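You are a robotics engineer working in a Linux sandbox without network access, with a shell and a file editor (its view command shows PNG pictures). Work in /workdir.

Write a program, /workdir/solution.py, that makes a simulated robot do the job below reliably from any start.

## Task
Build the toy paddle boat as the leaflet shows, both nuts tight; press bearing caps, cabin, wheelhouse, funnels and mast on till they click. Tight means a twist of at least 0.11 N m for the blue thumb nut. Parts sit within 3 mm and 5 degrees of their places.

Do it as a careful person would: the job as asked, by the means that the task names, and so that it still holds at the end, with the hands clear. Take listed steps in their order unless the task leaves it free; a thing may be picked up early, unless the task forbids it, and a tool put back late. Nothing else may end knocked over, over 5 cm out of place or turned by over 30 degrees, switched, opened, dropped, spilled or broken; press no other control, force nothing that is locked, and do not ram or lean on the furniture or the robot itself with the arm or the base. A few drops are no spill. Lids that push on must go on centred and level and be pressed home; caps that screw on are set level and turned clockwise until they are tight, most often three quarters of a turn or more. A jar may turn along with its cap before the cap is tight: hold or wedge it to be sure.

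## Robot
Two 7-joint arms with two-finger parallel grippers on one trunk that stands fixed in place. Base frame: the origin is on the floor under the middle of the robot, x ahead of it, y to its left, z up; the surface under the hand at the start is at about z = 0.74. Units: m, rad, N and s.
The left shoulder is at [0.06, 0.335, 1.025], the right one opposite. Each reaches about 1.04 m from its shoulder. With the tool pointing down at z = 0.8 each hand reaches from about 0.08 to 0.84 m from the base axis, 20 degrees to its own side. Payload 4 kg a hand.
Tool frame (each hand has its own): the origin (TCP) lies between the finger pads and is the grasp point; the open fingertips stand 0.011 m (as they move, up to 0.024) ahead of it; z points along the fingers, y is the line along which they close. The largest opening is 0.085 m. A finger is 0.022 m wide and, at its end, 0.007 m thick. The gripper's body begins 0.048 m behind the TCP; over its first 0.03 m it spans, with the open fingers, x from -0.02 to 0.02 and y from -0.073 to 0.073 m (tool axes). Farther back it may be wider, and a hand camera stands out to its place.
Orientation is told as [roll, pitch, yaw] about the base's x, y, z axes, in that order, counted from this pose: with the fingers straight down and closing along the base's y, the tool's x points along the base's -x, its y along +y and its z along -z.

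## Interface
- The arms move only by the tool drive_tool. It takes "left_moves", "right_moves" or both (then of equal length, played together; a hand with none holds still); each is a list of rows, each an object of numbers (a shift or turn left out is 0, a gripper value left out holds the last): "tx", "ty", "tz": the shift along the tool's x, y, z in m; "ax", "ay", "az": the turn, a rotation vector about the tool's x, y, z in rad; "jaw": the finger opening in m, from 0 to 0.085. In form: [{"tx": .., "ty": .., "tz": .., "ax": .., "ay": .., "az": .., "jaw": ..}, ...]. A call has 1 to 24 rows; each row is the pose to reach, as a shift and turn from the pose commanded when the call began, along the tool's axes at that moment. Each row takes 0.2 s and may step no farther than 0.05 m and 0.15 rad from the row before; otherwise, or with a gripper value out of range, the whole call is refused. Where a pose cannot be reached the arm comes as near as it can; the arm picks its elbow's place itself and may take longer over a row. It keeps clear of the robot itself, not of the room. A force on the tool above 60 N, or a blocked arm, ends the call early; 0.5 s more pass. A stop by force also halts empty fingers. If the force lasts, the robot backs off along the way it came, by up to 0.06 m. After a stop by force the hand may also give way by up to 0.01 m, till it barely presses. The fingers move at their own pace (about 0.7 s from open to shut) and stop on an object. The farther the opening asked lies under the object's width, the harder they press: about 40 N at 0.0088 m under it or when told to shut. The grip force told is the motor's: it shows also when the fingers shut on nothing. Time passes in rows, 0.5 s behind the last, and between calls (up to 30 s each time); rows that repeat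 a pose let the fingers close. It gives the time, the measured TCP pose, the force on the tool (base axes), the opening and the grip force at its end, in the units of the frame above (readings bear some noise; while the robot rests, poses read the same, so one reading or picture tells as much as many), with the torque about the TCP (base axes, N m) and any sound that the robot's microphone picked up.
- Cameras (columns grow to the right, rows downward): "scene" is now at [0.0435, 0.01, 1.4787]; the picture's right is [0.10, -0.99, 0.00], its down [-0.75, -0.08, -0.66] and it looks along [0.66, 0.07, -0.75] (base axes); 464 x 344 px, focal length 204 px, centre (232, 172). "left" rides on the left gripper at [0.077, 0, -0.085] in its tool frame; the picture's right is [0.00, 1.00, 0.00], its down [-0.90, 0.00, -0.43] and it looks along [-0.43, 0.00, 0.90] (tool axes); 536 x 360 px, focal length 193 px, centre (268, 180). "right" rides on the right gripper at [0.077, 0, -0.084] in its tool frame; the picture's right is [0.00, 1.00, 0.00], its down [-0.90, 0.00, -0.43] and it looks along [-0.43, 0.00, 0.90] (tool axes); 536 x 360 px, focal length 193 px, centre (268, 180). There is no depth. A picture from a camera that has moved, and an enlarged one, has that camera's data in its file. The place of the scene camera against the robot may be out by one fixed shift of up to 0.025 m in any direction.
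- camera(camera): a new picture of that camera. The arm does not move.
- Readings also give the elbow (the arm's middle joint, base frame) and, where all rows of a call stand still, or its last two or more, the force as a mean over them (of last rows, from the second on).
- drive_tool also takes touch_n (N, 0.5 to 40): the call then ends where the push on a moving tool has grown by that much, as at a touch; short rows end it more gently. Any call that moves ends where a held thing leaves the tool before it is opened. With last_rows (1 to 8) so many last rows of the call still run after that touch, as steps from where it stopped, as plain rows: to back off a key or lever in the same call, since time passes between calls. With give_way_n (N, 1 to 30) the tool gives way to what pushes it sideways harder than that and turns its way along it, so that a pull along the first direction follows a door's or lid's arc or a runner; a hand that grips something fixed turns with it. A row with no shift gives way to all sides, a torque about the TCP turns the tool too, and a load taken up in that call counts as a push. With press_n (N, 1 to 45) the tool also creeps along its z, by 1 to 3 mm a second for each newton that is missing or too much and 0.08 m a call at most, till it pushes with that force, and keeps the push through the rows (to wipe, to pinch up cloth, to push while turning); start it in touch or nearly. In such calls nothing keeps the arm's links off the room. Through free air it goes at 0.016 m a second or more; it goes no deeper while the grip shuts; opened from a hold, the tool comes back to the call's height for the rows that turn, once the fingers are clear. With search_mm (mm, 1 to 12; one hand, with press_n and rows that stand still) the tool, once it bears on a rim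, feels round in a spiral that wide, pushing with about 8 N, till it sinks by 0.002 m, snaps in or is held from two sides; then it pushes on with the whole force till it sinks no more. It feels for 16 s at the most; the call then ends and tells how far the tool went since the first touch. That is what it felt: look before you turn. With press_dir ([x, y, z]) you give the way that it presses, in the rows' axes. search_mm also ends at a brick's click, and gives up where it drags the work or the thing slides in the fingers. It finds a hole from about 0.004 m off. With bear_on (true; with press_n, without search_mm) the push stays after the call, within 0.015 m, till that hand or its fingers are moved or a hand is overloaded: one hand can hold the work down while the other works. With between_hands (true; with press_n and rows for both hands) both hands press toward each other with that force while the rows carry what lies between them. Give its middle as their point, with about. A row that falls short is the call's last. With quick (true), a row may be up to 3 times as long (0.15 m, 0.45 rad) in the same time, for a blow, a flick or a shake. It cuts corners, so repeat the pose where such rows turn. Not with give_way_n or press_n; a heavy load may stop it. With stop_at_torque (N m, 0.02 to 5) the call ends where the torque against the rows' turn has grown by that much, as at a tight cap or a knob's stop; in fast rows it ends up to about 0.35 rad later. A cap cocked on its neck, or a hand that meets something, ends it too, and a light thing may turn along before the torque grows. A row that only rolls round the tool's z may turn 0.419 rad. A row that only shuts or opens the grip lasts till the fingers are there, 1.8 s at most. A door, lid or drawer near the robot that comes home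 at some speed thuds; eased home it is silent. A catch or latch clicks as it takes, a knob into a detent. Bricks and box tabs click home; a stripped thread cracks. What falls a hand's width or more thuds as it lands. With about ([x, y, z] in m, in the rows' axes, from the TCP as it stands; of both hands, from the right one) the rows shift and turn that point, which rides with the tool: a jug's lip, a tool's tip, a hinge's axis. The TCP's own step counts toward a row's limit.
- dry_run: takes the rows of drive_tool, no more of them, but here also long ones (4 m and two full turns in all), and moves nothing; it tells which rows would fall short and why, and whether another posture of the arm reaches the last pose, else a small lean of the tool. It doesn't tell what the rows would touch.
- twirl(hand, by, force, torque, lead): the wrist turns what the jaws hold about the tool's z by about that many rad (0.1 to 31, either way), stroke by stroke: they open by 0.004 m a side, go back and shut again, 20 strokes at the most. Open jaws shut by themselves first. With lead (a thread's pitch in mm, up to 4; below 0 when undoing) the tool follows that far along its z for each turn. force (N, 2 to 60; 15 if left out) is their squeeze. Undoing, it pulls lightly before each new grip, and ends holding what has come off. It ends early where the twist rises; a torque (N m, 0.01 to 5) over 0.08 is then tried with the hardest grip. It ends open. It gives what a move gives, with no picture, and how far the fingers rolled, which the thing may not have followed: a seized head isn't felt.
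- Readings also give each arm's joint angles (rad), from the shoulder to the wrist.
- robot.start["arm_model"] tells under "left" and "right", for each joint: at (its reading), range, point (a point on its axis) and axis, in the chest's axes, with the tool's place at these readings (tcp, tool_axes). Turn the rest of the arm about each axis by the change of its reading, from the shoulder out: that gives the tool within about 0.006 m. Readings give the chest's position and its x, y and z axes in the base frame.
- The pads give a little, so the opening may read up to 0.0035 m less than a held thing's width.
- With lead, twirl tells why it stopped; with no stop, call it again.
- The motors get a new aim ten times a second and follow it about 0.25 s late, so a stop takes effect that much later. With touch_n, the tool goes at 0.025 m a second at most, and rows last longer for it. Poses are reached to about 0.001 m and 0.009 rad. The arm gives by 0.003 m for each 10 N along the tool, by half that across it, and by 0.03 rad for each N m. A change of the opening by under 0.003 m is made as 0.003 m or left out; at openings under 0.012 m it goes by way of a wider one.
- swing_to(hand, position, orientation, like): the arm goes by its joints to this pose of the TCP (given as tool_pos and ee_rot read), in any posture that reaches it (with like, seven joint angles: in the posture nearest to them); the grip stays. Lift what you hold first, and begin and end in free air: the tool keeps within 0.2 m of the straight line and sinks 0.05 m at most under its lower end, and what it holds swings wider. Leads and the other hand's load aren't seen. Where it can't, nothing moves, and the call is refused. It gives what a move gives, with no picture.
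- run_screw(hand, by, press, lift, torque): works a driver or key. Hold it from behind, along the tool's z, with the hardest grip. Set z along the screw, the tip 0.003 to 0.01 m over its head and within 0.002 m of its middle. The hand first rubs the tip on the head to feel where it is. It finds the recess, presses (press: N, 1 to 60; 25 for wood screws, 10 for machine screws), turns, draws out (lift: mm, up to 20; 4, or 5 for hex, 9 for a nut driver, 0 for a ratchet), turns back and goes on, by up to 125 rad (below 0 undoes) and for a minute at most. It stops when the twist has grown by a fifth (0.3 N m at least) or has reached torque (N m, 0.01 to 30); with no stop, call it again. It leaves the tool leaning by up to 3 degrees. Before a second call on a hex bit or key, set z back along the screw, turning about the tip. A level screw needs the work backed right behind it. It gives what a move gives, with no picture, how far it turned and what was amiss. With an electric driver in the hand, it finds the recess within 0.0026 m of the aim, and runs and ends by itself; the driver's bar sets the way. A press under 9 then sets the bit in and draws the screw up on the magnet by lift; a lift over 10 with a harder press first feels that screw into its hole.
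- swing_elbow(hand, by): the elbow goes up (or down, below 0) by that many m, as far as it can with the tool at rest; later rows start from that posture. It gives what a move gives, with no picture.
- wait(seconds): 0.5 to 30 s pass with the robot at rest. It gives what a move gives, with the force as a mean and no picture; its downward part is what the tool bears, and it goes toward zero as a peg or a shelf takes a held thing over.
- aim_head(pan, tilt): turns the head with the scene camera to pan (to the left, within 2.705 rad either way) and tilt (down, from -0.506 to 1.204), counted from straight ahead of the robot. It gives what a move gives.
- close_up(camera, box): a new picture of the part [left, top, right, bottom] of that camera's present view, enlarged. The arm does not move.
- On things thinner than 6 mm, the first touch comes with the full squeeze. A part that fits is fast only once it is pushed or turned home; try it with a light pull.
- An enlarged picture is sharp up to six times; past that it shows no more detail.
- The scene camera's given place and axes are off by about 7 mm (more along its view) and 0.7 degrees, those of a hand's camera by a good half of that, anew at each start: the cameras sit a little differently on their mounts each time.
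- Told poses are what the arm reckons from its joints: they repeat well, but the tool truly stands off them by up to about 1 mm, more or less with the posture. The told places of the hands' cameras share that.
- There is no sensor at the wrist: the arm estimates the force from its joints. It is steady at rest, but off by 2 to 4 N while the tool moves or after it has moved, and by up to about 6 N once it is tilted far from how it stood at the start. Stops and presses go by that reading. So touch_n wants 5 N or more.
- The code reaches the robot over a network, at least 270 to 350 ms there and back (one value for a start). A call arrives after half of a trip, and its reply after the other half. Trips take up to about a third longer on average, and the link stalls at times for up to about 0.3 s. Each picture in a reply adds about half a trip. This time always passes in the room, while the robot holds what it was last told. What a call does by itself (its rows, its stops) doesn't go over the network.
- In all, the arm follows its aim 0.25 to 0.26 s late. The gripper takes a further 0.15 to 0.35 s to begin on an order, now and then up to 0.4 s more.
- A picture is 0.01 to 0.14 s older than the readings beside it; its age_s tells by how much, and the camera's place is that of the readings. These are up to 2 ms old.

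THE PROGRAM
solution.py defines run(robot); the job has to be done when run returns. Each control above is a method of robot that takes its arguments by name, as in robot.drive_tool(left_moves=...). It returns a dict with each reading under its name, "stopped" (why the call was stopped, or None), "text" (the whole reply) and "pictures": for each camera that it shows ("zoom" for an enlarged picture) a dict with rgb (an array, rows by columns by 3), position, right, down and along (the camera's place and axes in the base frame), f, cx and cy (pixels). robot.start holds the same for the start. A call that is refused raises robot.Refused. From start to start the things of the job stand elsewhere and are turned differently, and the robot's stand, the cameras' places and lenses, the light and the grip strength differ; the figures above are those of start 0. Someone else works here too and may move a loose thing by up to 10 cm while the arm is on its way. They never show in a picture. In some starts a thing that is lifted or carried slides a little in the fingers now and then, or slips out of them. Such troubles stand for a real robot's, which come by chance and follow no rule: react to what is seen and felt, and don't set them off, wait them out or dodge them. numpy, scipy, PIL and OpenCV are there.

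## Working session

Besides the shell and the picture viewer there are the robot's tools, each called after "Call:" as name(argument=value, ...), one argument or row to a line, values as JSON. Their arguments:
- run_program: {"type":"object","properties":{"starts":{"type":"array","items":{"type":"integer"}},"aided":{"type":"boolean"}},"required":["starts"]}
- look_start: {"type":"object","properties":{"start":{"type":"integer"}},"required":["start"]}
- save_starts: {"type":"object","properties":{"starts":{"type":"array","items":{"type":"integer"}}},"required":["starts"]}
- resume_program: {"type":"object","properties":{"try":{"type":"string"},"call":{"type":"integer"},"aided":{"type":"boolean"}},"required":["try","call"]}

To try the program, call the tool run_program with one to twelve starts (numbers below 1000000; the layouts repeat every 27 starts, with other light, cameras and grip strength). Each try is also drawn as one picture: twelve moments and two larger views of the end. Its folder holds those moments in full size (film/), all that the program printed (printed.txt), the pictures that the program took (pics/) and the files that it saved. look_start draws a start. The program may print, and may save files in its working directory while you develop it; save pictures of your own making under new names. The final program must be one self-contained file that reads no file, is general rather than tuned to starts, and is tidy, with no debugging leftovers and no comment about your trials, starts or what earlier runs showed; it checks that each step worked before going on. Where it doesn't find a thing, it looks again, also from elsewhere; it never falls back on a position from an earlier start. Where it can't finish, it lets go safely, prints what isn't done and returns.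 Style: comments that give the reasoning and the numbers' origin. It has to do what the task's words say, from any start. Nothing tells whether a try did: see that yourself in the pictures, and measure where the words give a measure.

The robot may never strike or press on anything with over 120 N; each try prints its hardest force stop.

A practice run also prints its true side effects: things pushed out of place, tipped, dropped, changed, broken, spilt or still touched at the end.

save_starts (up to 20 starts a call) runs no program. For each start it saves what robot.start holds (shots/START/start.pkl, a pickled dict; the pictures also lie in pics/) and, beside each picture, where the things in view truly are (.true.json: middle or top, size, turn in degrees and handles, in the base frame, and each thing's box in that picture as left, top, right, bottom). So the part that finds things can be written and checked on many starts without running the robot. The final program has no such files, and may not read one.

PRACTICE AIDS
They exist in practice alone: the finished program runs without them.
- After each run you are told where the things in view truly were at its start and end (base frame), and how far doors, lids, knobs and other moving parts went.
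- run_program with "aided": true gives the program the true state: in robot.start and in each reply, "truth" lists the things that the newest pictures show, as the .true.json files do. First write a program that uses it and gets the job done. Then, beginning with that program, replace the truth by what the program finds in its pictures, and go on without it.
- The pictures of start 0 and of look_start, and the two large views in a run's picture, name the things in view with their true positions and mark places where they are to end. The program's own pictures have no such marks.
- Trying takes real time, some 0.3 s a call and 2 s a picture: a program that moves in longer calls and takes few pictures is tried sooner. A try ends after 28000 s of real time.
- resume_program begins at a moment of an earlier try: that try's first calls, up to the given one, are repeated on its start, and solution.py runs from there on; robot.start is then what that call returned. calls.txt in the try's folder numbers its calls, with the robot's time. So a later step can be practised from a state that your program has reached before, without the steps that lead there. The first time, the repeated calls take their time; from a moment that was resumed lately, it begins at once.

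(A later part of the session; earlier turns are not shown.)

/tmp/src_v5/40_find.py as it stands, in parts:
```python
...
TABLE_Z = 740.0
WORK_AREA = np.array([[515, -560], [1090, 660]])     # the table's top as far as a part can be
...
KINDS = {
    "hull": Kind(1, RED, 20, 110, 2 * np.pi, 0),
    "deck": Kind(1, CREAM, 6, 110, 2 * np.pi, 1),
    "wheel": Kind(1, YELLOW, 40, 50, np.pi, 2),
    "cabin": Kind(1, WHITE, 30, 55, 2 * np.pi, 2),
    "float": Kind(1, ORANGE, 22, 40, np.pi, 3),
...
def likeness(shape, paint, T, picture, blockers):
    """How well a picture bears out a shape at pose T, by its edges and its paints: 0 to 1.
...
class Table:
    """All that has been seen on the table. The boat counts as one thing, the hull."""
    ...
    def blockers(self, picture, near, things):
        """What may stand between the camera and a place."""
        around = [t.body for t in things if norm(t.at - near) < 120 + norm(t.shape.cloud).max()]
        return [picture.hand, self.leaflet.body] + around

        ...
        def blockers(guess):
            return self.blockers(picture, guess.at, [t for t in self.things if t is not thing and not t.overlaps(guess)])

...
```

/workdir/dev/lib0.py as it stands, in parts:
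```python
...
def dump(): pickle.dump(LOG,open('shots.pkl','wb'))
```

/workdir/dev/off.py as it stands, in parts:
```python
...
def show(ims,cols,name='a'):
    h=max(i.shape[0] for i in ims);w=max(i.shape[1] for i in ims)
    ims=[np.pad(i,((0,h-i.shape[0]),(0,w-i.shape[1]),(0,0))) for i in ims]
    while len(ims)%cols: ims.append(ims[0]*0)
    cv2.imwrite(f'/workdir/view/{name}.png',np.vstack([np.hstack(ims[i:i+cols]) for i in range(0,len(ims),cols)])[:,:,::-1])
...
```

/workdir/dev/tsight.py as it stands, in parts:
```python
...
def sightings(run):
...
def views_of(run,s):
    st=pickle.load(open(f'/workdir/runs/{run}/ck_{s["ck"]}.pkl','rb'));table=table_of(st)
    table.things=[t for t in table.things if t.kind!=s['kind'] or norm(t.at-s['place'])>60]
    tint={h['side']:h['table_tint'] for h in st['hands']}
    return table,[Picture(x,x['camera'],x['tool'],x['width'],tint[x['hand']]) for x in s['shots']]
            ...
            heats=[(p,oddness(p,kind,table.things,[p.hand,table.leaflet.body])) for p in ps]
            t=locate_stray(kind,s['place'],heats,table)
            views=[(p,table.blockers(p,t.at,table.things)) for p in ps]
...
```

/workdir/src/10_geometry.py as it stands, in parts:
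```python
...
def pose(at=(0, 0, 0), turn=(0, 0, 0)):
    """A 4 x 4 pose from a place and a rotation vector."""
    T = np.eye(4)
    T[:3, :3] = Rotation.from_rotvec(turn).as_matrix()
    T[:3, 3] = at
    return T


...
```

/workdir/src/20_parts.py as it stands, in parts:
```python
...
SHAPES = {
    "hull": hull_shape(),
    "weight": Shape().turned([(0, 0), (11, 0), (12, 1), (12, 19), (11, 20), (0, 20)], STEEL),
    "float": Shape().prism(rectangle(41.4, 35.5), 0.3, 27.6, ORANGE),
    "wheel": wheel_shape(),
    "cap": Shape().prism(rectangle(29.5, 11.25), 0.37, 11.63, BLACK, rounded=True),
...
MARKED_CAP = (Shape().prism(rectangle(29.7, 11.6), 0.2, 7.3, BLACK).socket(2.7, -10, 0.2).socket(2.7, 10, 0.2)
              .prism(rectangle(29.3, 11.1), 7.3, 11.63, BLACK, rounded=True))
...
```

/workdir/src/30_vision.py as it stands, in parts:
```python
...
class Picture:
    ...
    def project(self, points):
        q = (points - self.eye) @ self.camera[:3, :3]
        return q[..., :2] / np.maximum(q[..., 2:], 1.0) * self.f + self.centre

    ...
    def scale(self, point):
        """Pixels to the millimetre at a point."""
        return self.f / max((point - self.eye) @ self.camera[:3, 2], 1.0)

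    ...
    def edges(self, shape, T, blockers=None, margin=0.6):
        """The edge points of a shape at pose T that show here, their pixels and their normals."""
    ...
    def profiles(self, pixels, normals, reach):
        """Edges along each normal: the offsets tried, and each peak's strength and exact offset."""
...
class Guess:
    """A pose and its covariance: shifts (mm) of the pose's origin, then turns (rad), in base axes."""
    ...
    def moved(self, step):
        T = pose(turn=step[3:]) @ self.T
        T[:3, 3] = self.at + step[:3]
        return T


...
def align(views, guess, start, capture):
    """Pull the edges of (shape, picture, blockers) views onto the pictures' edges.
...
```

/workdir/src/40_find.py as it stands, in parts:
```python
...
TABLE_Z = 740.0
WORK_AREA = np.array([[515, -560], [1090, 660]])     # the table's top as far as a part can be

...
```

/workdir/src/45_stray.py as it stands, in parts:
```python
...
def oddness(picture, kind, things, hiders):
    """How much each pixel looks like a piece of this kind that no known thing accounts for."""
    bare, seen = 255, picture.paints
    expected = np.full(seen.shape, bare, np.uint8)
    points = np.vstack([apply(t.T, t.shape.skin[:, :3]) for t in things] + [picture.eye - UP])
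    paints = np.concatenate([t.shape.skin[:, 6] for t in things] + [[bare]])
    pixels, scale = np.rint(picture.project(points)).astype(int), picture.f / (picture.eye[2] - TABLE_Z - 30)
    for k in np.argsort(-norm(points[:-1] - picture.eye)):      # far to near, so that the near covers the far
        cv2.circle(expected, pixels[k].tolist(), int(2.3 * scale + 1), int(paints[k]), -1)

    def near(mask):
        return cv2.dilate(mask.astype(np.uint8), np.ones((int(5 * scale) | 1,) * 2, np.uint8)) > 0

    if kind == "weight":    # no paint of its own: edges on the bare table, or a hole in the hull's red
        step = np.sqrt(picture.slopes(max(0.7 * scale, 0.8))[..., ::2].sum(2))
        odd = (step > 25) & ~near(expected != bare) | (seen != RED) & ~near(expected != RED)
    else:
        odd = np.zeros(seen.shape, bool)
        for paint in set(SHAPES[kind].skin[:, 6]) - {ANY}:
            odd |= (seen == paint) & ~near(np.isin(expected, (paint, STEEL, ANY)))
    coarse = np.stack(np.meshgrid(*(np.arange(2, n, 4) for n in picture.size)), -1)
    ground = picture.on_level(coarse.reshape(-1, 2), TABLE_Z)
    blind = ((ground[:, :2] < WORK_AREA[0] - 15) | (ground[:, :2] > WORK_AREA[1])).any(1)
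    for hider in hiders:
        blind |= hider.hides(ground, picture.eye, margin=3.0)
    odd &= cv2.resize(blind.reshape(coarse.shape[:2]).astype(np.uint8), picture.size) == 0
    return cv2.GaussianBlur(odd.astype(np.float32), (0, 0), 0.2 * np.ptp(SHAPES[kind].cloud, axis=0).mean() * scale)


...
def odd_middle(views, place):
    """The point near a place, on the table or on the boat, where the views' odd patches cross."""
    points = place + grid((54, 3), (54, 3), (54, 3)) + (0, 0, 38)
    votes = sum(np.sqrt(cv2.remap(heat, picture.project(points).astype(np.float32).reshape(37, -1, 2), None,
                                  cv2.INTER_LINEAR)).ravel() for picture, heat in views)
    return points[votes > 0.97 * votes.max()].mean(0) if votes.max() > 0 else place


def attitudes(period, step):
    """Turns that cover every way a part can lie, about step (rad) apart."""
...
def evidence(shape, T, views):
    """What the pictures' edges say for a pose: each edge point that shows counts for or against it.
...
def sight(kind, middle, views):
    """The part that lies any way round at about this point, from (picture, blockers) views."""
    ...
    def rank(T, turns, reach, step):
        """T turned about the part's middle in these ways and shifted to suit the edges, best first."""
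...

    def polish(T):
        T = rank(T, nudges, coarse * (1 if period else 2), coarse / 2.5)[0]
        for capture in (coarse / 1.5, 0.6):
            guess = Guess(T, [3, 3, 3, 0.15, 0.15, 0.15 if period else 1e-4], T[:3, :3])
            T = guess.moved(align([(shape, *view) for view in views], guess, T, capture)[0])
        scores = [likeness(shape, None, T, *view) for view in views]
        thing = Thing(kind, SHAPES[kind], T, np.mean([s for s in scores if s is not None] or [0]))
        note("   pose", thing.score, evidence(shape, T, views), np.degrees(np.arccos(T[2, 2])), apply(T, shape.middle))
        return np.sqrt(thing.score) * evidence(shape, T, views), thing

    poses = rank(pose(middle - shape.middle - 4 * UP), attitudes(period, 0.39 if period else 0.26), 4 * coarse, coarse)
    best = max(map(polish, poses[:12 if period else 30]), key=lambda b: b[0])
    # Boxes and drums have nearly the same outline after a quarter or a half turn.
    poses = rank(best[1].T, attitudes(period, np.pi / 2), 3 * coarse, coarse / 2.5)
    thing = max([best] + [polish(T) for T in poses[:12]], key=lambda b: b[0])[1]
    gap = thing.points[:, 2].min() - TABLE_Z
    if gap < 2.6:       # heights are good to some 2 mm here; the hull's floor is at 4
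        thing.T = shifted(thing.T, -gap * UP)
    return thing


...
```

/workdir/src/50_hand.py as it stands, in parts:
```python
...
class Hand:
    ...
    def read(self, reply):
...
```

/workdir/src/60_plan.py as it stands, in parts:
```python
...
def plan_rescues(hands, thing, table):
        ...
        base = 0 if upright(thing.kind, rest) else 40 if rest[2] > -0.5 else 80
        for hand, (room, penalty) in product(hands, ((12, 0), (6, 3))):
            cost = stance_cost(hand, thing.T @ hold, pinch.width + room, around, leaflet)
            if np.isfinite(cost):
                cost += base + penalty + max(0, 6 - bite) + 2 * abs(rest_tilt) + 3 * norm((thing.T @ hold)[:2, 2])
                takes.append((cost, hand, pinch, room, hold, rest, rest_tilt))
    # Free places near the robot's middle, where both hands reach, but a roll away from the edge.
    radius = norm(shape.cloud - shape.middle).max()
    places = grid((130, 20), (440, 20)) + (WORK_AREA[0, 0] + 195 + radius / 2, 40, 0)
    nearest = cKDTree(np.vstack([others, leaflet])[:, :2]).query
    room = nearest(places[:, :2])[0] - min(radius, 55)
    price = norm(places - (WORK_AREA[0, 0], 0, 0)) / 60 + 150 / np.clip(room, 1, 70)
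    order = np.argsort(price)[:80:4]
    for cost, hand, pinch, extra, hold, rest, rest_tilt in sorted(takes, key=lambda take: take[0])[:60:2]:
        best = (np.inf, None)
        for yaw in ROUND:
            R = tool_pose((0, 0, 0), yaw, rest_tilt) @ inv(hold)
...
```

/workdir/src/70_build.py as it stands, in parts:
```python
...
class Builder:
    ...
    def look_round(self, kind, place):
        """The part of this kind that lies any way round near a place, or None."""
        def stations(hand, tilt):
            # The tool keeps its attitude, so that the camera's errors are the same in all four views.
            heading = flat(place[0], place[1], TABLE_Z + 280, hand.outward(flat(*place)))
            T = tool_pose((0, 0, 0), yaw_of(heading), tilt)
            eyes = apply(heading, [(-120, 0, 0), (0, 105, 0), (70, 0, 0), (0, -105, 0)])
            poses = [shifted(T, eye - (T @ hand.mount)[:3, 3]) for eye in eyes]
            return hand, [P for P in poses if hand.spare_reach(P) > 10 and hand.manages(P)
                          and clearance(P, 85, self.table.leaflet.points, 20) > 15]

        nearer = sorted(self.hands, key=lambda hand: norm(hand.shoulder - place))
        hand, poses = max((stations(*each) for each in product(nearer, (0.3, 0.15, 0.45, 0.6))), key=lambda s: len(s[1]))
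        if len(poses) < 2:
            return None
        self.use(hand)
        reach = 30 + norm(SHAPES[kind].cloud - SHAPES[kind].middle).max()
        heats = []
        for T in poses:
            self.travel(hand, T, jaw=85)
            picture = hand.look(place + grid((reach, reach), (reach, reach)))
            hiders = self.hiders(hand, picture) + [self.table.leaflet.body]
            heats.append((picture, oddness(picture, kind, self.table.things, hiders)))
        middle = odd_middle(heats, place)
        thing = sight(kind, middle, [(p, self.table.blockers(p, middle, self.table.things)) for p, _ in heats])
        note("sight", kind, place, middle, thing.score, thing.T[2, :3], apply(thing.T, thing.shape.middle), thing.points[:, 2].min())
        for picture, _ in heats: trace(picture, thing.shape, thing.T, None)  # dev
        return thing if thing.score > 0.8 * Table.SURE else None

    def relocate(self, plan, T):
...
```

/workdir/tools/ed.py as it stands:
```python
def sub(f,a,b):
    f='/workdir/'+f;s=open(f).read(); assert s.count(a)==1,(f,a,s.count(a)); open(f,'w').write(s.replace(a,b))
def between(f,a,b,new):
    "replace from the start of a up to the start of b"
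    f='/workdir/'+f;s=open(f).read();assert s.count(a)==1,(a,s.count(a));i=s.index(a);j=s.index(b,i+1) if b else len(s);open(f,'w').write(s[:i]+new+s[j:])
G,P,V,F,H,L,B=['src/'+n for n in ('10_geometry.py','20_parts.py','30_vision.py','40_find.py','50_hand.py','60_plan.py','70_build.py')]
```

View /workdir/view/a.png

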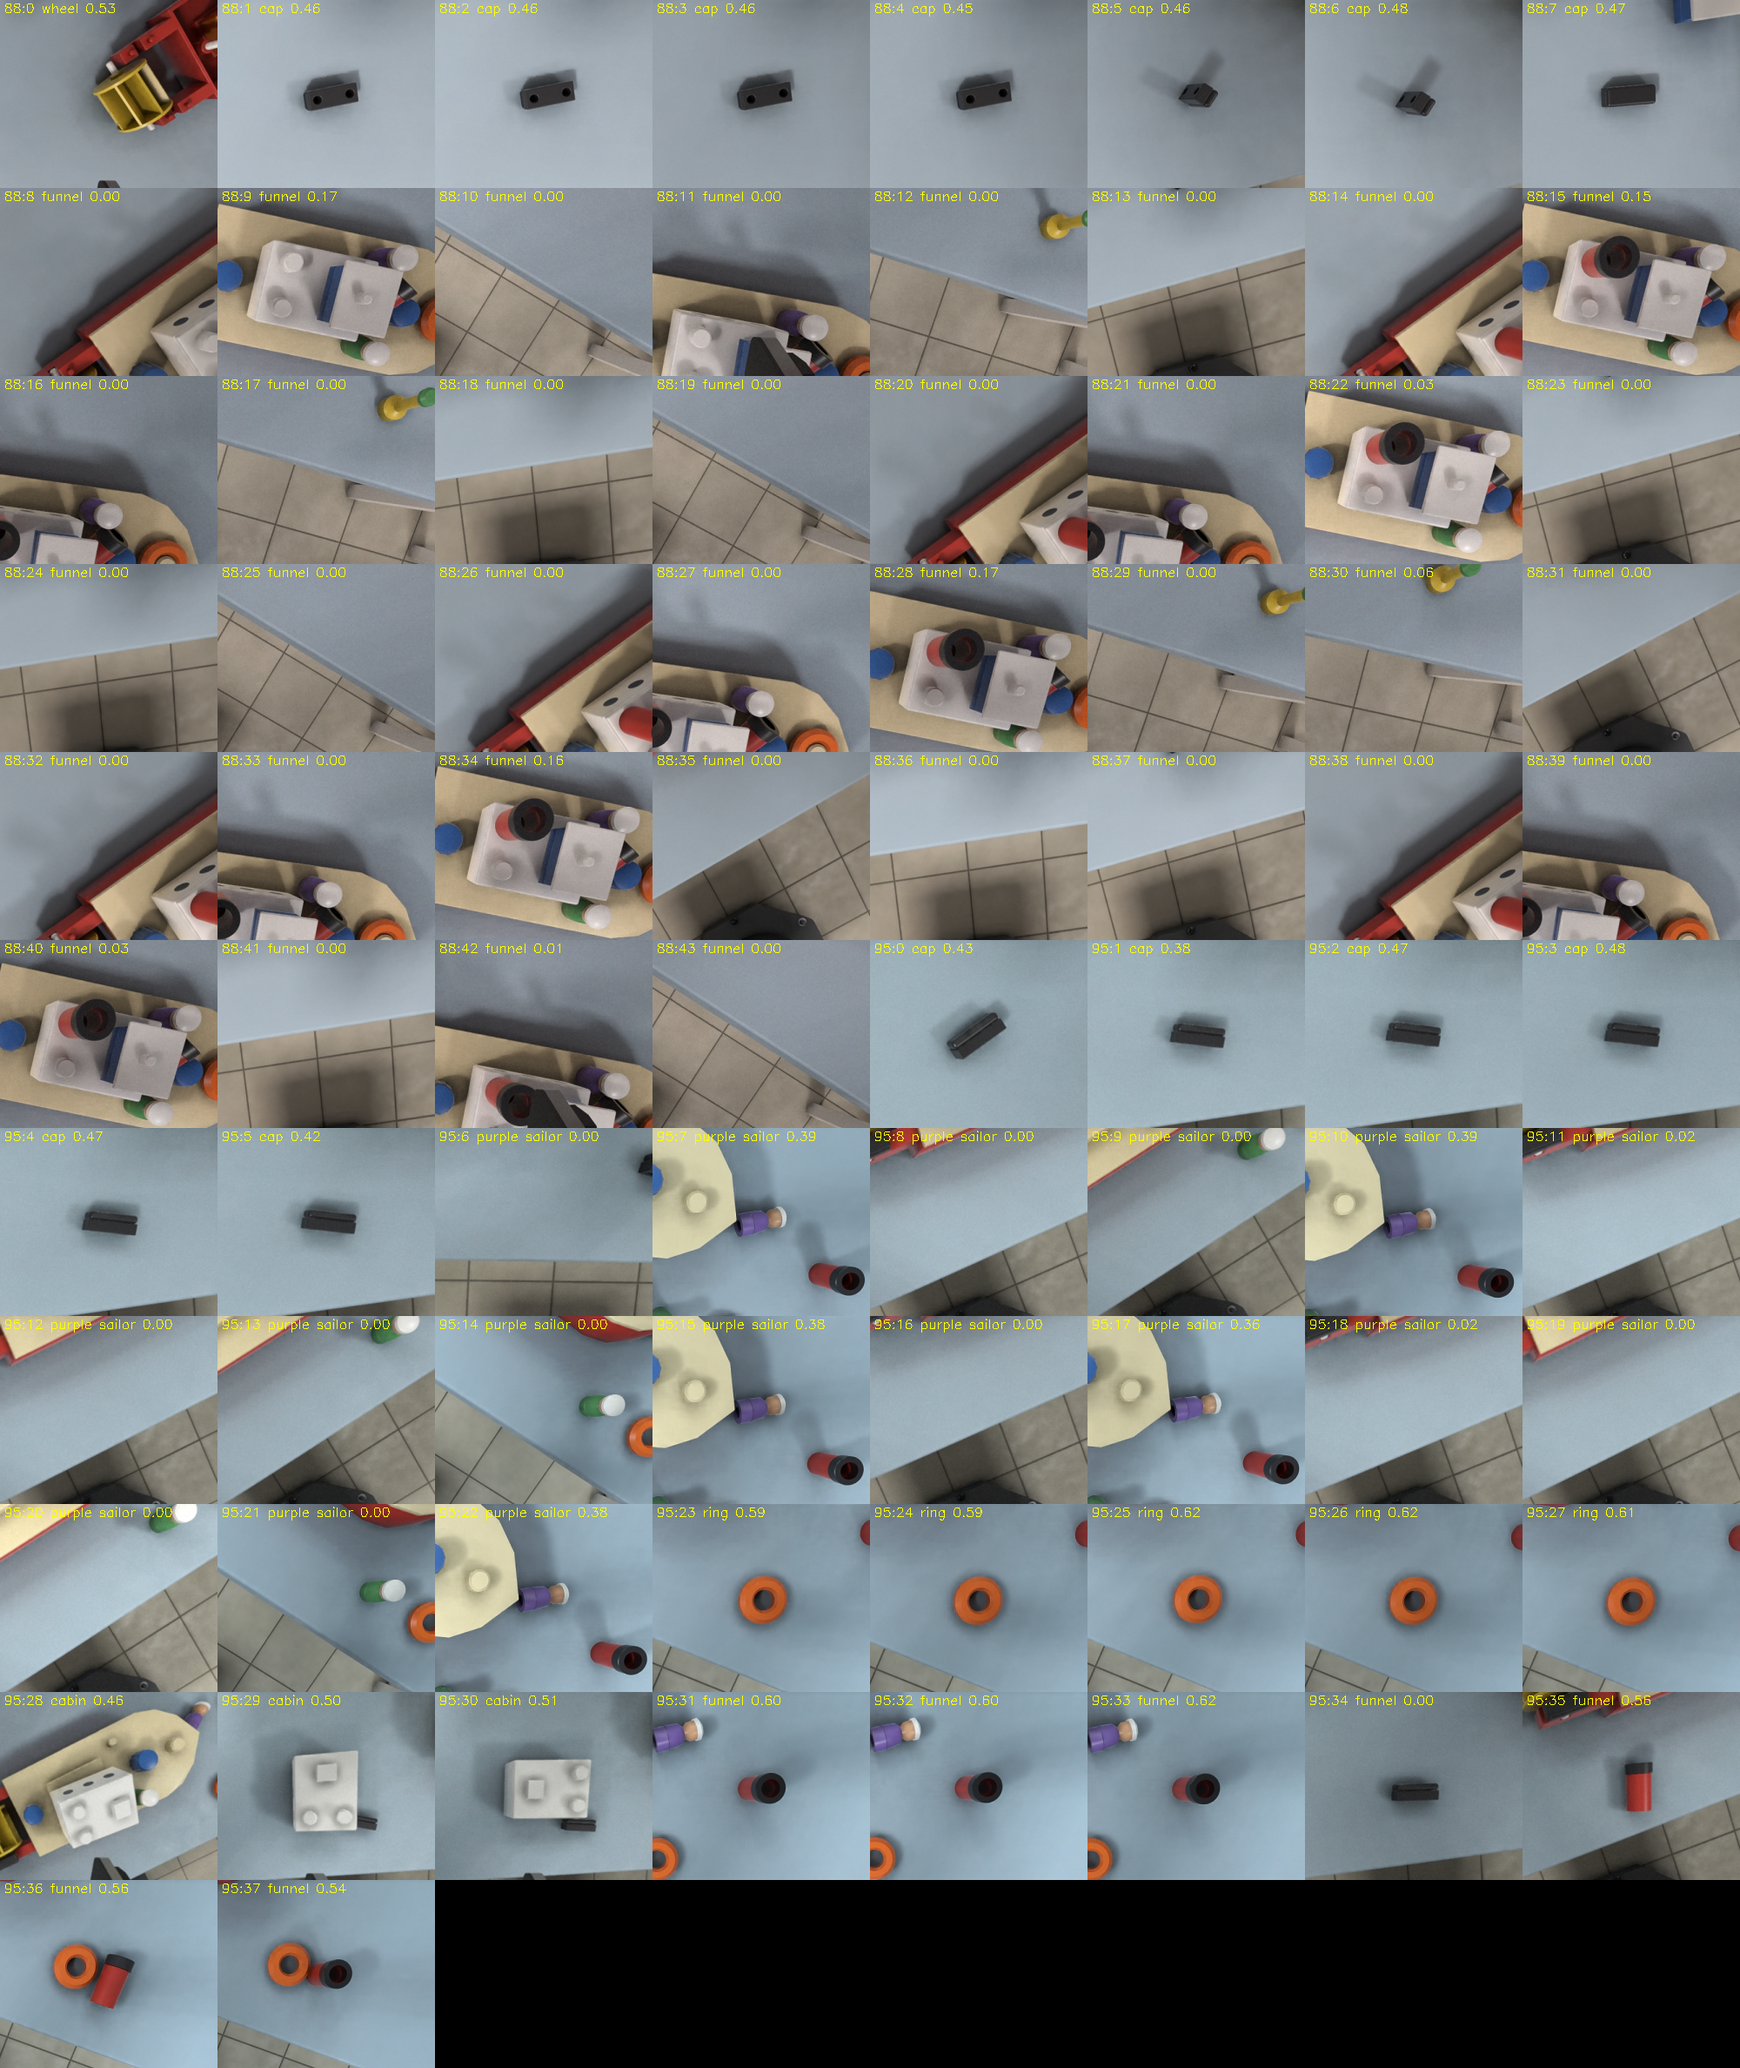

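```bash
cd /workdir && grep -n -A22 '\* rescue wheel' runs/025_start81/log.txt runs/025_start88/log.txt | cut -c1-230 | grep -v pose; grep -n 'TROUBLE\|DEV DROP\|GIVEN\|checkpoint recover\|\* rescue' runs/025_start81/log.txt | cut -c1-150
```

```text
runs/025_start81/log.txt:603:* rescue wheel left 11.007 Pinch(axis=1, width=48.4, point=(0, 0, 48)) 60.4 take [-0.  0. -1.] -1.289 put [ 0.  0. -1.] -0.0 [589.91 280.   740.3 ] [-0. -0.  1.]
runs/025_start81/log.txt-604-  #385 l drive n=9 d=[35.1, -110.4, 58.5, 986.2] jaw=0.060399999999999995 -> [616.9 165.8 860.7] F [0.9, -1.3, -1.0] Tz 0.06 w 60.5 0.1  
runs/025_start81/log.txt-605-  #386 picture 211 zoom 4.8
runs/025_start81/log.txt-606-* stray 0.917 [-0.07 -0.02 -0.19]
runs/025_start81/log.txt-607-  #387 l drive n=2 d=[-0.3, 0.0, 37.4, -2.3] jaw=0.060399999999999995 -> [617.1 166.3 823.5] F [0.4, -0.4, -2.5] Tz 0.09 w 60.5 0.1  
runs/025_start81/log.txt-608-  #388 l drive touch_n=7 n=6 d=[-0.1, 0.1, 17.5, -0.7] -> [617.  166.4 806.1] F [0.5, 0.0, -0.4] Tz 0.11 w 60.5 0.1  
runs/025_start81/log.txt-609-  #389 l drive n=3 d=[0.0, 0.0, 0.0, 0.0] jaw=0.037399999999999996 -> [617.  166.4 806.4] F [0.9, 0.1, 0.1] Tz 0.14 w 48.0 40.2  
runs/025_start81/log.txt-610-  #390 l drive n=3 d=[-0.0, -0.2, -64.5, 1.1] -> [617.  165.9 871.1] F [0.6, 0.0, -2.5] Tz 0.16 w 48.0 40.1  
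runs/025_start81/log.txt-611-  #391 l drive n=11 d=[-116.7, -5.6, 0.7, -1287.8] -> [590.3 280.5 870.1] F [0.5, -0.5, -1.9] Tz -0.04 w 48.0 40.4  
runs/025_start81/log.txt-612-  #392 l drive n=3 d=[0.0, 0.3, 55.4, -0.7] -> [589.8 280.2 814.7] F [0.1, -0.9, -1.6] Tz 0.14 w 48.0 40.0  
runs/025_start81/log.txt-613-  #393 l drive touch_n=5 n=12 d=[0.1, 0.1, 15.9, -1.5] -> [589.8 279.4 802.1] F [1.2, -0.3, -0.3] Tz 0.04 w 48.0 40.8 stopped in row 12 (left hand): the force on the tool changed 
runs/025_start81/log.txt-614-  #394 l drive n=3 d=[0.0, 0.0, 0.0, 0.0] jaw=0.068 -> [589.9 279.4 802.1] F [1.5, -0.2, -0.5] Tz 0.05 w 67.5 0.0  
runs/025_start81/log.txt-615-  #395 l drive n=3 d=[0.0, -0.1, -45.0, 0.0] -> [589.9 279.8 847.2] F [0.5, 0.6, -1.0] Tz -0.07 w 67.5 0.1  
runs/025_start81/log.txt-616-  #396 l drive n=6 d=[-168.6, -13.7, -59.0, 96.4] jaw=0.085 -> [421.7 294.4 906.6] F [1.3, -1.9, -1.0] Tz 0.01 w 85.3 0.1  
runs/025_start81/log.txt-617-  #397 picture 212 zoom 2.9
runs/025_start81/log.txt-618-  #398 l drive n=5 d=[114.6, -104.7, 35.6, 1.0] jaw=0.085 -> [552.  386.8 906.5] F [1.3, 0.8, -1.2] Tz -0.02 w 85.3 0.1  
runs/025_start81/log.txt-619-  #399 picture 213 zoom 2.8
runs/025_start81/log.txt-620-  #400 l drive n=5 d=[66.7, 105.3, 20.6, 1.0] jaw=0.085 -> [610.3 273.8 906.3] F [1.3, -0.4, -2.1] Tz -0.01 w 85.3 0.0  
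runs/025_start81/log.txt-621-  #401 picture 214 zoom 3.0
runs/025_start81/log.txt-622-  #402 l drive n=5 d=[-66.8, 104.7, -20.6, 0.2] jaw=0.085 -> [530.1 176.8 906.4] F [1.2, 0.1, -2.4] Tz 0.06 w 85.3 0.0  
runs/025_start81/log.txt-623-  #403 picture 215 zoom 2.8
133:* DEV DROP float [642.6  74.8 842.7]
134:* TROUBLE let go on purpose
135:== checkpoint recover float call 98
208:* TROUBLE no hand can get the float out and upright
209:== checkpoint recover float call 143
282:* TROUBLE no hand can get the float out and upright
283:== checkpoint recover float call 188
356:* TROUBLE no hand can get the float out and upright
357:== checkpoint recover float call 233
430:* TROUBLE no hand can get the float out and upright
431:== checkpoint recover float call 278
504:* TROUBLE no hand can get the float out and upright
505:* GIVEN UP float
528:* DEV DROP wheel [616.5 166.2 870.5]
529:* TROUBLE let go on purpose
530:== checkpoint recover wheel call 339
603:* rescue wheel left 11.007 Pinch(axis=1, width=48.4, point=(0, 0, 48)) 60.4 take [-0.  0. -1.] -1.289 put [ 0.  0. -1.] -0.0 [589.91 280.   740.3 
696:* DEV DROP cap [654.8 178.1 837.6]
697:* TROUBLE let go on purpose
698:== checkpoint recover cap call 434
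1051:* TROUBLE the cap is not to be seen
1052:== checkpoint recover cap call 617
1223:* rescue cap right 55.56 Pinch(axis=2, width=11.8, point=(0, 0, 6)) 23.8 take [-0.29 -0.22 -0.93] 1.638 put [ 0.07  0.   -1.  ] 0.0 [578.27 -94. 
1229:* TROUBLE the cap is not where it lay
1230:== checkpoint recover cap call 689
1504:* TROUBLE the cap is not to be seen
1505:== checkpoint recover cap call 808
1678:* rescue cap right 55.055 Pinch(axis=2, width=11.8, point=(0, 0, 6)) 23.8 take [-0.29 -0.22 -0.93] 1.637 put [-0.  0. -1.] 0.0 [578.27 -94.   754
1684:* TROUBLE the cap is not where it lay
1685:== checkpoint recover cap call 882
1959:* TROUBLE the cap is not to be seen
1960:== checkpoint recover cap call 1001
2232:* TROUBLE the cap is not to be seen
2233:* GIVEN UP cap
2308:* TROUBLE the deck doesn't go into its place
2309:== checkpoint recover deck call 1165
2449:* TROUBLE the fingers did not close on the nut
2450:== checkpoint recover nut call 1248
2579:* TROUBLE the nut jams before it is down
2580:== checkpoint recover nut call 1318
2622:* TROUBLE the nut jams before it is down
2623:== checkpoint recover nut call 1352
2798:* DEV DROP green sailor [ 625.5 -102.1  859.2]
2799:* TROUBLE let go on purpose
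2800:== checkpoint recover green sailor call 1479
2886:* rescue green sailor right 12.684 Pinch(axis=1, width=17.4, point=(0, 0, 13)) 29.4 take [-0.3   0.   -0.96] -0.52 put [ 0.95  0.   -0.3 ] 0.262 
2992:* TROUBLE the ring is not in the fingers as it should be
2993:== checkpoint recover ring call 1576
3085:* TROUBLE the ring is not in the fingers as it should be
3086:== checkpoint recover ring call 1624
3178:* TROUBLE the ring is not in the fingers as it should be
3179:== checkpoint recover ring call 1672
3271:* TROUBLE the ring is not in the fingers as it should be
3272:== checkpoint recover ring call 1720
3364:* TROUBLE the ring is not in the fingers as it should be
3365:== checkpoint recover ring call 1768
3457:* TROUBLE the ring is not in the fingers as it should be
3458:* GIVEN UP ring
```

```bash
cd /workdir && cat > /tmp/e3.py <<'EOF'
exec(open('/workdir/tools/ed.py').read())
S='src/45_stray.py'
sub(F,"WORK_AREA = np.array([[515, -560], [1090, 660]])     # the table's top as far as a part can be","WORK_AREA = np.array([[525, -560], [1090, 660]])     # the table's top, from its front edge, as far as a part can be")
sub(L,"(WORK_AREA[0, 0] + 195 + radius / 2, 40, 0)","(WORK_AREA[0, 0] + 185 + radius / 2, 40, 0)")
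sub(S,"""        odd = np.zeros(seen.shape, bool)
        for paint in set(SHAPES[kind].skin[:, 6]) - {ANY}:
""","""        odd = np.zeros(seen.shape, bool)
        # Glare passes for white and shade for black, so these count only where there is no other paint.
        for paint in set(SHAPES[kind].skin[:, 6]) - {ANY, WHITE, BLACK} or [KINDS[kind].paint]:
""")
sub(S,"((ground[:, :2] < WORK_AREA[0] - 15) | (ground[:, :2] > WORK_AREA[1])).any(1)","((ground[:, :2] < WORK_AREA[0] + 4) | (ground[:, :2] > WORK_AREA[1])).any(1)")
sub(S,"""    poses = rank(best[1].T, attitudes(period, np.pi / 2), 3 * coarse, coarse / 2.5)
    thing = max([best] + [polish(T) for T in poses[:12]], key=lambda b: b[0])[1]
""","""    for reach, most in ((3 * coarse, 12), (0, 6)):
        poses = rank(best[1].T, attitudes(period, np.pi / 2), reach, coarse / 2.5)
        best = max([best] + [polish(T, reach > 0) for T in poses[:most]], key=lambda b: b[0])
    thing = best[1]
""")
sub(S,"""    def polish(T):
        T = rank(T, nudges, coarse * (1 if period else 2), coarse / 2.5)[0]
        for capture in (coarse / 1.5, 0.6):
""","""    def polish(T, rough=True):
        if rough:
            T = rank(T, nudges, coarse * (1 if period else 2), coarse / 2.5)[0]
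        for capture in (coarse / 1.5, 0.6) if rough else (0.6,):
""")
sub(B,"""        return thing if thing.score > 0.8 * Table.SURE else None
""","""        # A half-hidden part scores down to 0.15; what scores as much by chance hangs in the air.
        points = thing.points
        rests = points[:, 2].min() < TABLE_Z + 1 or cKDTree(self.table.points()).query(points)[0].min() < 4
        return thing if rests and thing.score > 0.6 * Table.SURE else None
""")
sub('dev/tsight.py',"t=locate_stray(kind,s['place'],heats,table)","mid=odd_middle(heats,s['place']);t=sight(kind,mid,[(p,table.blockers(p,mid,table.things)) for p in ps])")
EOF
python3 /tmp/e3.py; K=cap OMP_NUM_THREADS=1 python3 dev/tsight.py a 025_start95 025_start88 025_start96 025_start85 025_start84
```

```text
025_start95 0 cap was 0.43 [-0.01  1.   -0.02] [688. 314. 746.] now 0.43 [-0.01  1.   -0.02] [688. 314. 746.] ev 96 low 0.0 27s
025_start95 1 cap was 0.38 [0.02 1.   0.04] [579. 260. 746.] now 0.37 [0.02 1.   0.04] [579. 260. 746.] ev 119 low 0.0 25s
025_start95 2 cap was 0.47 [-0.02 -0.01  1.  ] [579. 259. 746.] now 0.47 [-0.02 -0.01  1.  ] [579. 259. 746.] ev 132 low 0.0 26s
025_start95 3 cap was 0.48 [0.01 0.02 1.  ] [579. 259. 746.] now 0.48 [-0.01 -0.02  1.  ] [579. 259. 746.] ev 139 low 0.0 27s
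025_start95 4 cap was 0.47 [-0.01  0.01  1.  ] [579. 259. 746.] now 0.47 [ 0.01 -0.01  1.  ] [579. 259. 746.] ev 134 low 0.0 25s
025_start95 5 cap was 0.42 [-0.    1.    0.01] [581. 258. 746.] now 0.42 [-0.    1.    0.01] [581. 258. 746.] ev 76 low 0.0 26s
025_start88 1 cap was 0.46 [ 0.02  0.01 -1.  ] [611. 258. 746.] now 0.46 [-0.02 -0.01 -1.  ] [611. 258. 746.] ev 162 low 0.0 28s
025_start88 2 cap was 0.46 [ 0.   -0.01 -1.  ] [611. 258. 746.] now 0.46 [ 0.   -0.01 -1.  ] [611. 258. 746.] ev 172 low 0.0 27s
025_start88 3 cap was 0.46 [-0.01 -0.   -1.  ] [611. 258. 746.] now 0.46 [-0.01 -0.   -1.  ] [611. 258. 746.] ev 189 low 0.0 27s
025_start88 4 cap was 0.45 [-0.   -0.01 -1.  ] [611. 258. 746.] now 0.45 [-0.   -0.01 -1.  ] [611. 258. 746.] ev 116 low 0.0 29s
025_start88 5 cap was 0.46 [-1. -0. -0.] [599. 200. 755.] now 0.46 [-1. -0.  0.] [599. 200. 755.] ev 152 low 0.0 30s
025_start88 6 cap was 0.48 [-1. -0. -0.] [599. 200. 755.] now 0.48 [-1. -0. -0.] [599. 200. 755.] ev 165 low 0.0 29s
025_start88 7 cap was 0.47 [-0.01 -0.01  1.  ] [781. 429. 746.] now 0.47 [-0.01 -0.01  1.  ] [781. 429. 746.] ev 142 low 0.0 28s
025_start96 5 cap was 0.51 [ 0.01  0.97 -0.26] [688. 295. 747.] now 0.51 [ 0.01  0.97 -0.26] [688. 295. 747.] ev 120 low 0.0 30s
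025_start96 6 cap was 0.40 [-0.    1.   -0.01] [688. 295. 746.] now 0.40 [-0.  1. -0.] [688. 295. 746.] ev 157 low 0.0 30s
025_start85 0 cap was 0.32 [ 0.01  1.   -0.06] [781. 296. 746.] now 0.32 [ 0.01  1.   -0.04] [781. 296. 746.] ev 87 low 0.0 31s
025_start85 1 cap was 0.37 [ 0.04  1.   -0.04] [780. 296. 746.] now 0.37 [ 0.04  1.   -0.04] [780. 296. 746.] ev 59 low 0.0 31s
025_start85 2 cap was 0.43 [ 0.    1.   -0.04] [580. -81. 746.] now 0.43 [ 0.    1.   -0.04] [580. -81. 746.] ev 161 low 0.0 29s
025_start85 3 cap was 0.50 [-0.  0.  1.] [578. -80. 746.] now 0.50 [-0.  0.  1.] [578. -80. 746.] ev 150 low 0.0 29s
```

```bash
cd /workdir && cat > /tmp/capv.py <<'EOF'
import sys;sys.argv=['x']
exec(open('/workdir/dev/tsight.py').read().split("if __name__")[0])
ims=[]
for run,n in (('025_start95',2),('025_start95',5),('025_start85',3),('025_start85',1)):
    s=sightings(run)[n];table,ps=views_of(run,s)
    for p in ps:
        u,v=p.project(s['at']).astype(int);c=p.rgb[max(v-60,0):v+60,max(u-75,0):u+75]
        ims.append(cv2.resize((255*(np.clip(c,0,255)/255)**.6).astype('u1'),None,fx=3,fy=3,interpolation=cv2.INTER_CUBIC))
show(ims,4)
EOF
python3 /tmp/capv.py
```

```text
(no output)
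```

View /workdir/view/a.png

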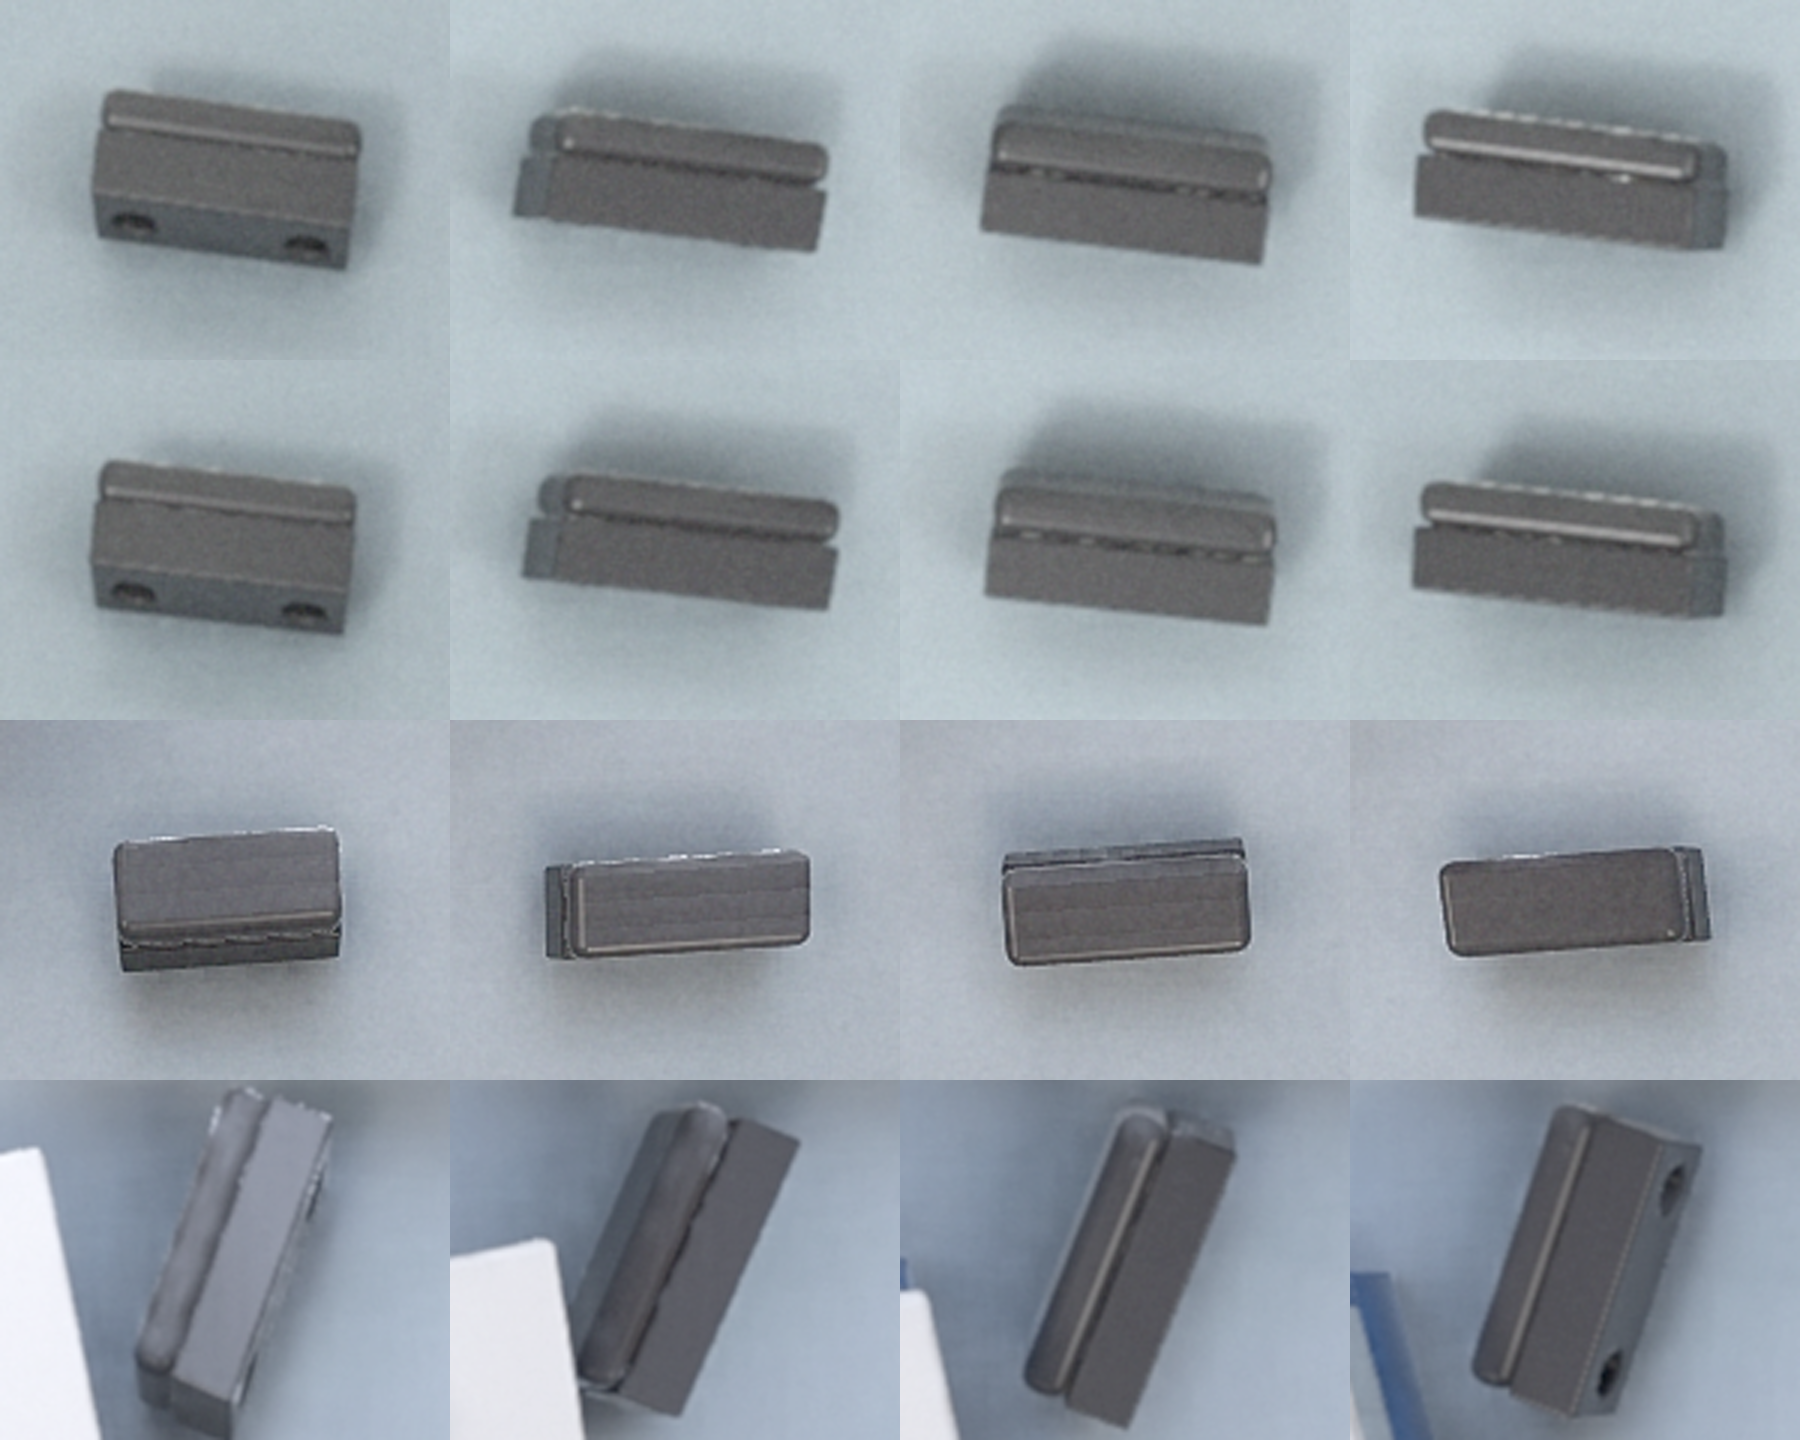

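```bash
cd /workdir && cat > /tmp/capv.py <<'EOF'
import sys;sys.argv=['x']
exec(open('/workdir/dev/tsight.py').read().split("if __name__")[0])
import os
if not os.path.exists('/tmp/capposes.pkl'):
    out=[]
    for run in ('025_start95','025_start88','025_start96','025_start85'):
        for n,s in enumerate(sightings(run)):
            if s['kind']!='cap' or abs(s['up'][0])>.5: continue
            table,ps=views_of(run,s)
            views=[(p,table.blockers(p,s['at'],table.things)) for p in ps]
            t=sight('cap',s['at'],views);out.append((run,n,s,t.T))
    pickle.dump(out,open('/tmp/capposes.pkl','wb'))
def ev2(shape,T,views,r=1.1,base=.4,k=3,tol=1.6):
    total=0
    for picture,blockers in views:
        _,pixels,normals=picture.edges(shape,T,blockers)
        strength,offsets=picture.profiles(pixels,normals,4)
        faint=(strength*(np.abs(offsets)<tol)).max(1)
        crowd=cKDTree(pixels).query_ball_point(pixels,r*picture.scale(T[:3,3]),return_length=True)
        total+=((faint/(faint+k)-base)/crowd).sum()
    return total
sh=MARKED_CAP
for run,n,s,T in pickle.load(open('/tmp/capposes.pkl','rb')):
    table,ps=views_of(run,s);views=[(p,table.blockers(p,s['at'],table.things)) for p in ps];rows=[]
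    for k in range(4):
        P=T@pose(sh.middle,(k*np.pi/2,0,0))@pose(-sh.middle)
        g=Guess(P,[3,3,3,.15,.15,.15]);P=g.moved(align([(sh,*v) for v in views],g,P,.6)[0])
        rows.append((round(P[2,2]),round(P[2,1]),round(P[0,2],1),evidence(sh,P,views),ev2(sh,P,views),ev2(sh,P,views,base=.3),ev2(sh,P,views,base=.3,k=2),np.mean([likeness(sh,None,P,*v) or 0 for v in views])))
    print(run[-2:],n,' | '.join('z%2d x%4.1f: %3.0f %3.0f %3.0f %3.0f %.2f'%((r[0],)+r[2:]) for r in sorted(rows)))
EOF
OMP_NUM_THREADS=1 python3 /tmp/capv.py
```

```text
95 0 z-1 x 0.0: 139 102 141 158 0.35 | z 0 x-0.8: 112  88 122 138 0.30 | z 0 x 0.8: 209 123 159 173 0.39 | z 1 x-0.0: 147  94 125 136 0.45
95 1 z-1 x 0.1: 138  93 129 145 0.31 | z 0 x-1.0: 155  89 121 137 0.30 | z 0 x 1.0: 213 123 157 171 0.37 | z 1 x-0.1: 186 103 130 140 0.45
95 2 z-1 x 0.0: 185 103 139 156 0.32 | z 0 x 1.0: 202 104 137 149 0.39 | z 0 x-1.0: 162  85 116 131 0.30 | z 1 x-0.0: 232 109 136 146 0.47
95 3 z-1 x 0.0: 183 106 141 158 0.32 | z 0 x-1.0: 166  84 116 131 0.30 | z 0 x 1.0: 242 122 155 169 0.38 | z 1 x-0.0: 229 106 133 143 0.48
95 4 z-1 x 0.0: 173  88 124 139 0.33 | z 0 x-1.0: 161  88 120 134 0.30 | z 0 x 1.0: 220 109 142 155 0.38 | z 1 x-0.0: 222 107 133 143 0.47
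95 5 z-1 x-0.0: 106  57  93 108 0.33 | z 0 x-1.0: 107  55  86 102 0.26 | z 0 x 1.0: 198  95 128 139 0.42 | z 1 x-0.0: 116  69  96 106 0.37
88 1 z-1 x-0.0: 326 160 195 209 0.46 | z 0 x-1.0: 169  85 117 129 0.29 | z 0 x 1.0: 176  94 127 141 0.31 | z 1 x-0.0: 186  93 120 130 0.38
88 2 z-1 x-0.0: 307 154 190 204 0.46 | z 0 x 1.0: 159  94 127 141 0.30 | z 0 x-1.0: 169  93 124 137 0.29 | z 1 x 0.0: 193 102 129 139 0.37
88 3 z-1 x-0.0: 325 162 197 211 0.46 | z 0 x-1.0: 167  94 125 138 0.29 | z 0 x 1.0: 158  96 129 143 0.30 | z 1 x-0.0: 203 106 132 143 0.37
88 4 z-1 x 0.0: 291 148 183 198 0.45 | z 0 x-1.0: 140  72 104 116 0.28 | z 0 x 1.0: 127  77 110 123 0.29 | z 1 x-0.0: 167  83 110 121 0.38
88 7 z-1 x 0.0: 145 110 146 161 0.34 | z 0 x-1.0: 165  95 127 139 0.31 | z 0 x 1.0: 125  95 128 142 0.31 | z 1 x-0.0: 259 129 156 165 0.47
96 5 z-1 x 0.0: 177 122 161 178 0.37 | z 0 x-0.8: 123  83 117 132 0.29 | z 0 x 0.8: 294 160 195 207 0.42 | z 1 x-0.0: 190 128 159 169 0.45
96 6 z-1 x-0.0: 176 123 160 176 0.35 | z 0 x-0.8: 120  79 114 128 0.29 | z 0 x 0.8: 277 156 191 204 0.39 | z 1 x-0.0: 182 124 155 165 0.44
85 0 z-1 x-0.0: 150  94 130 149 0.25 | z 0 x-0.4: 111  64  95 110 0.22 | z 0 x 0.4: 233 124 157 171 0.31 | z 1 x 0.0: 161  93 120 131 0.32
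85 1 z-1 x-0.0: 140  88 124 142 0.25 | z 0 x-0.4: 109  63  93 108 0.25 | z 0 x 0.4: 225 118 152 166 0.37 | z 1 x 0.0: 159  90 116 128 0.34
85 2 z-1 x-0.0: 217 130 168 183 0.34 | z 0 x-0.8: 178 101 134 148 0.32 | z 0 x 0.9: 281 168 204 215 0.43 | z 1 x 0.0: 210 132 162 171 0.44
85 3 z-1 x 0.0: 213 135 170 186 0.35 | z 0 x-0.9: 213 114 145 158 0.35 | z 0 x 0.9: 198 130 163 177 0.34 | z 1 x 0.0: 258 133 160 167 0.51
```

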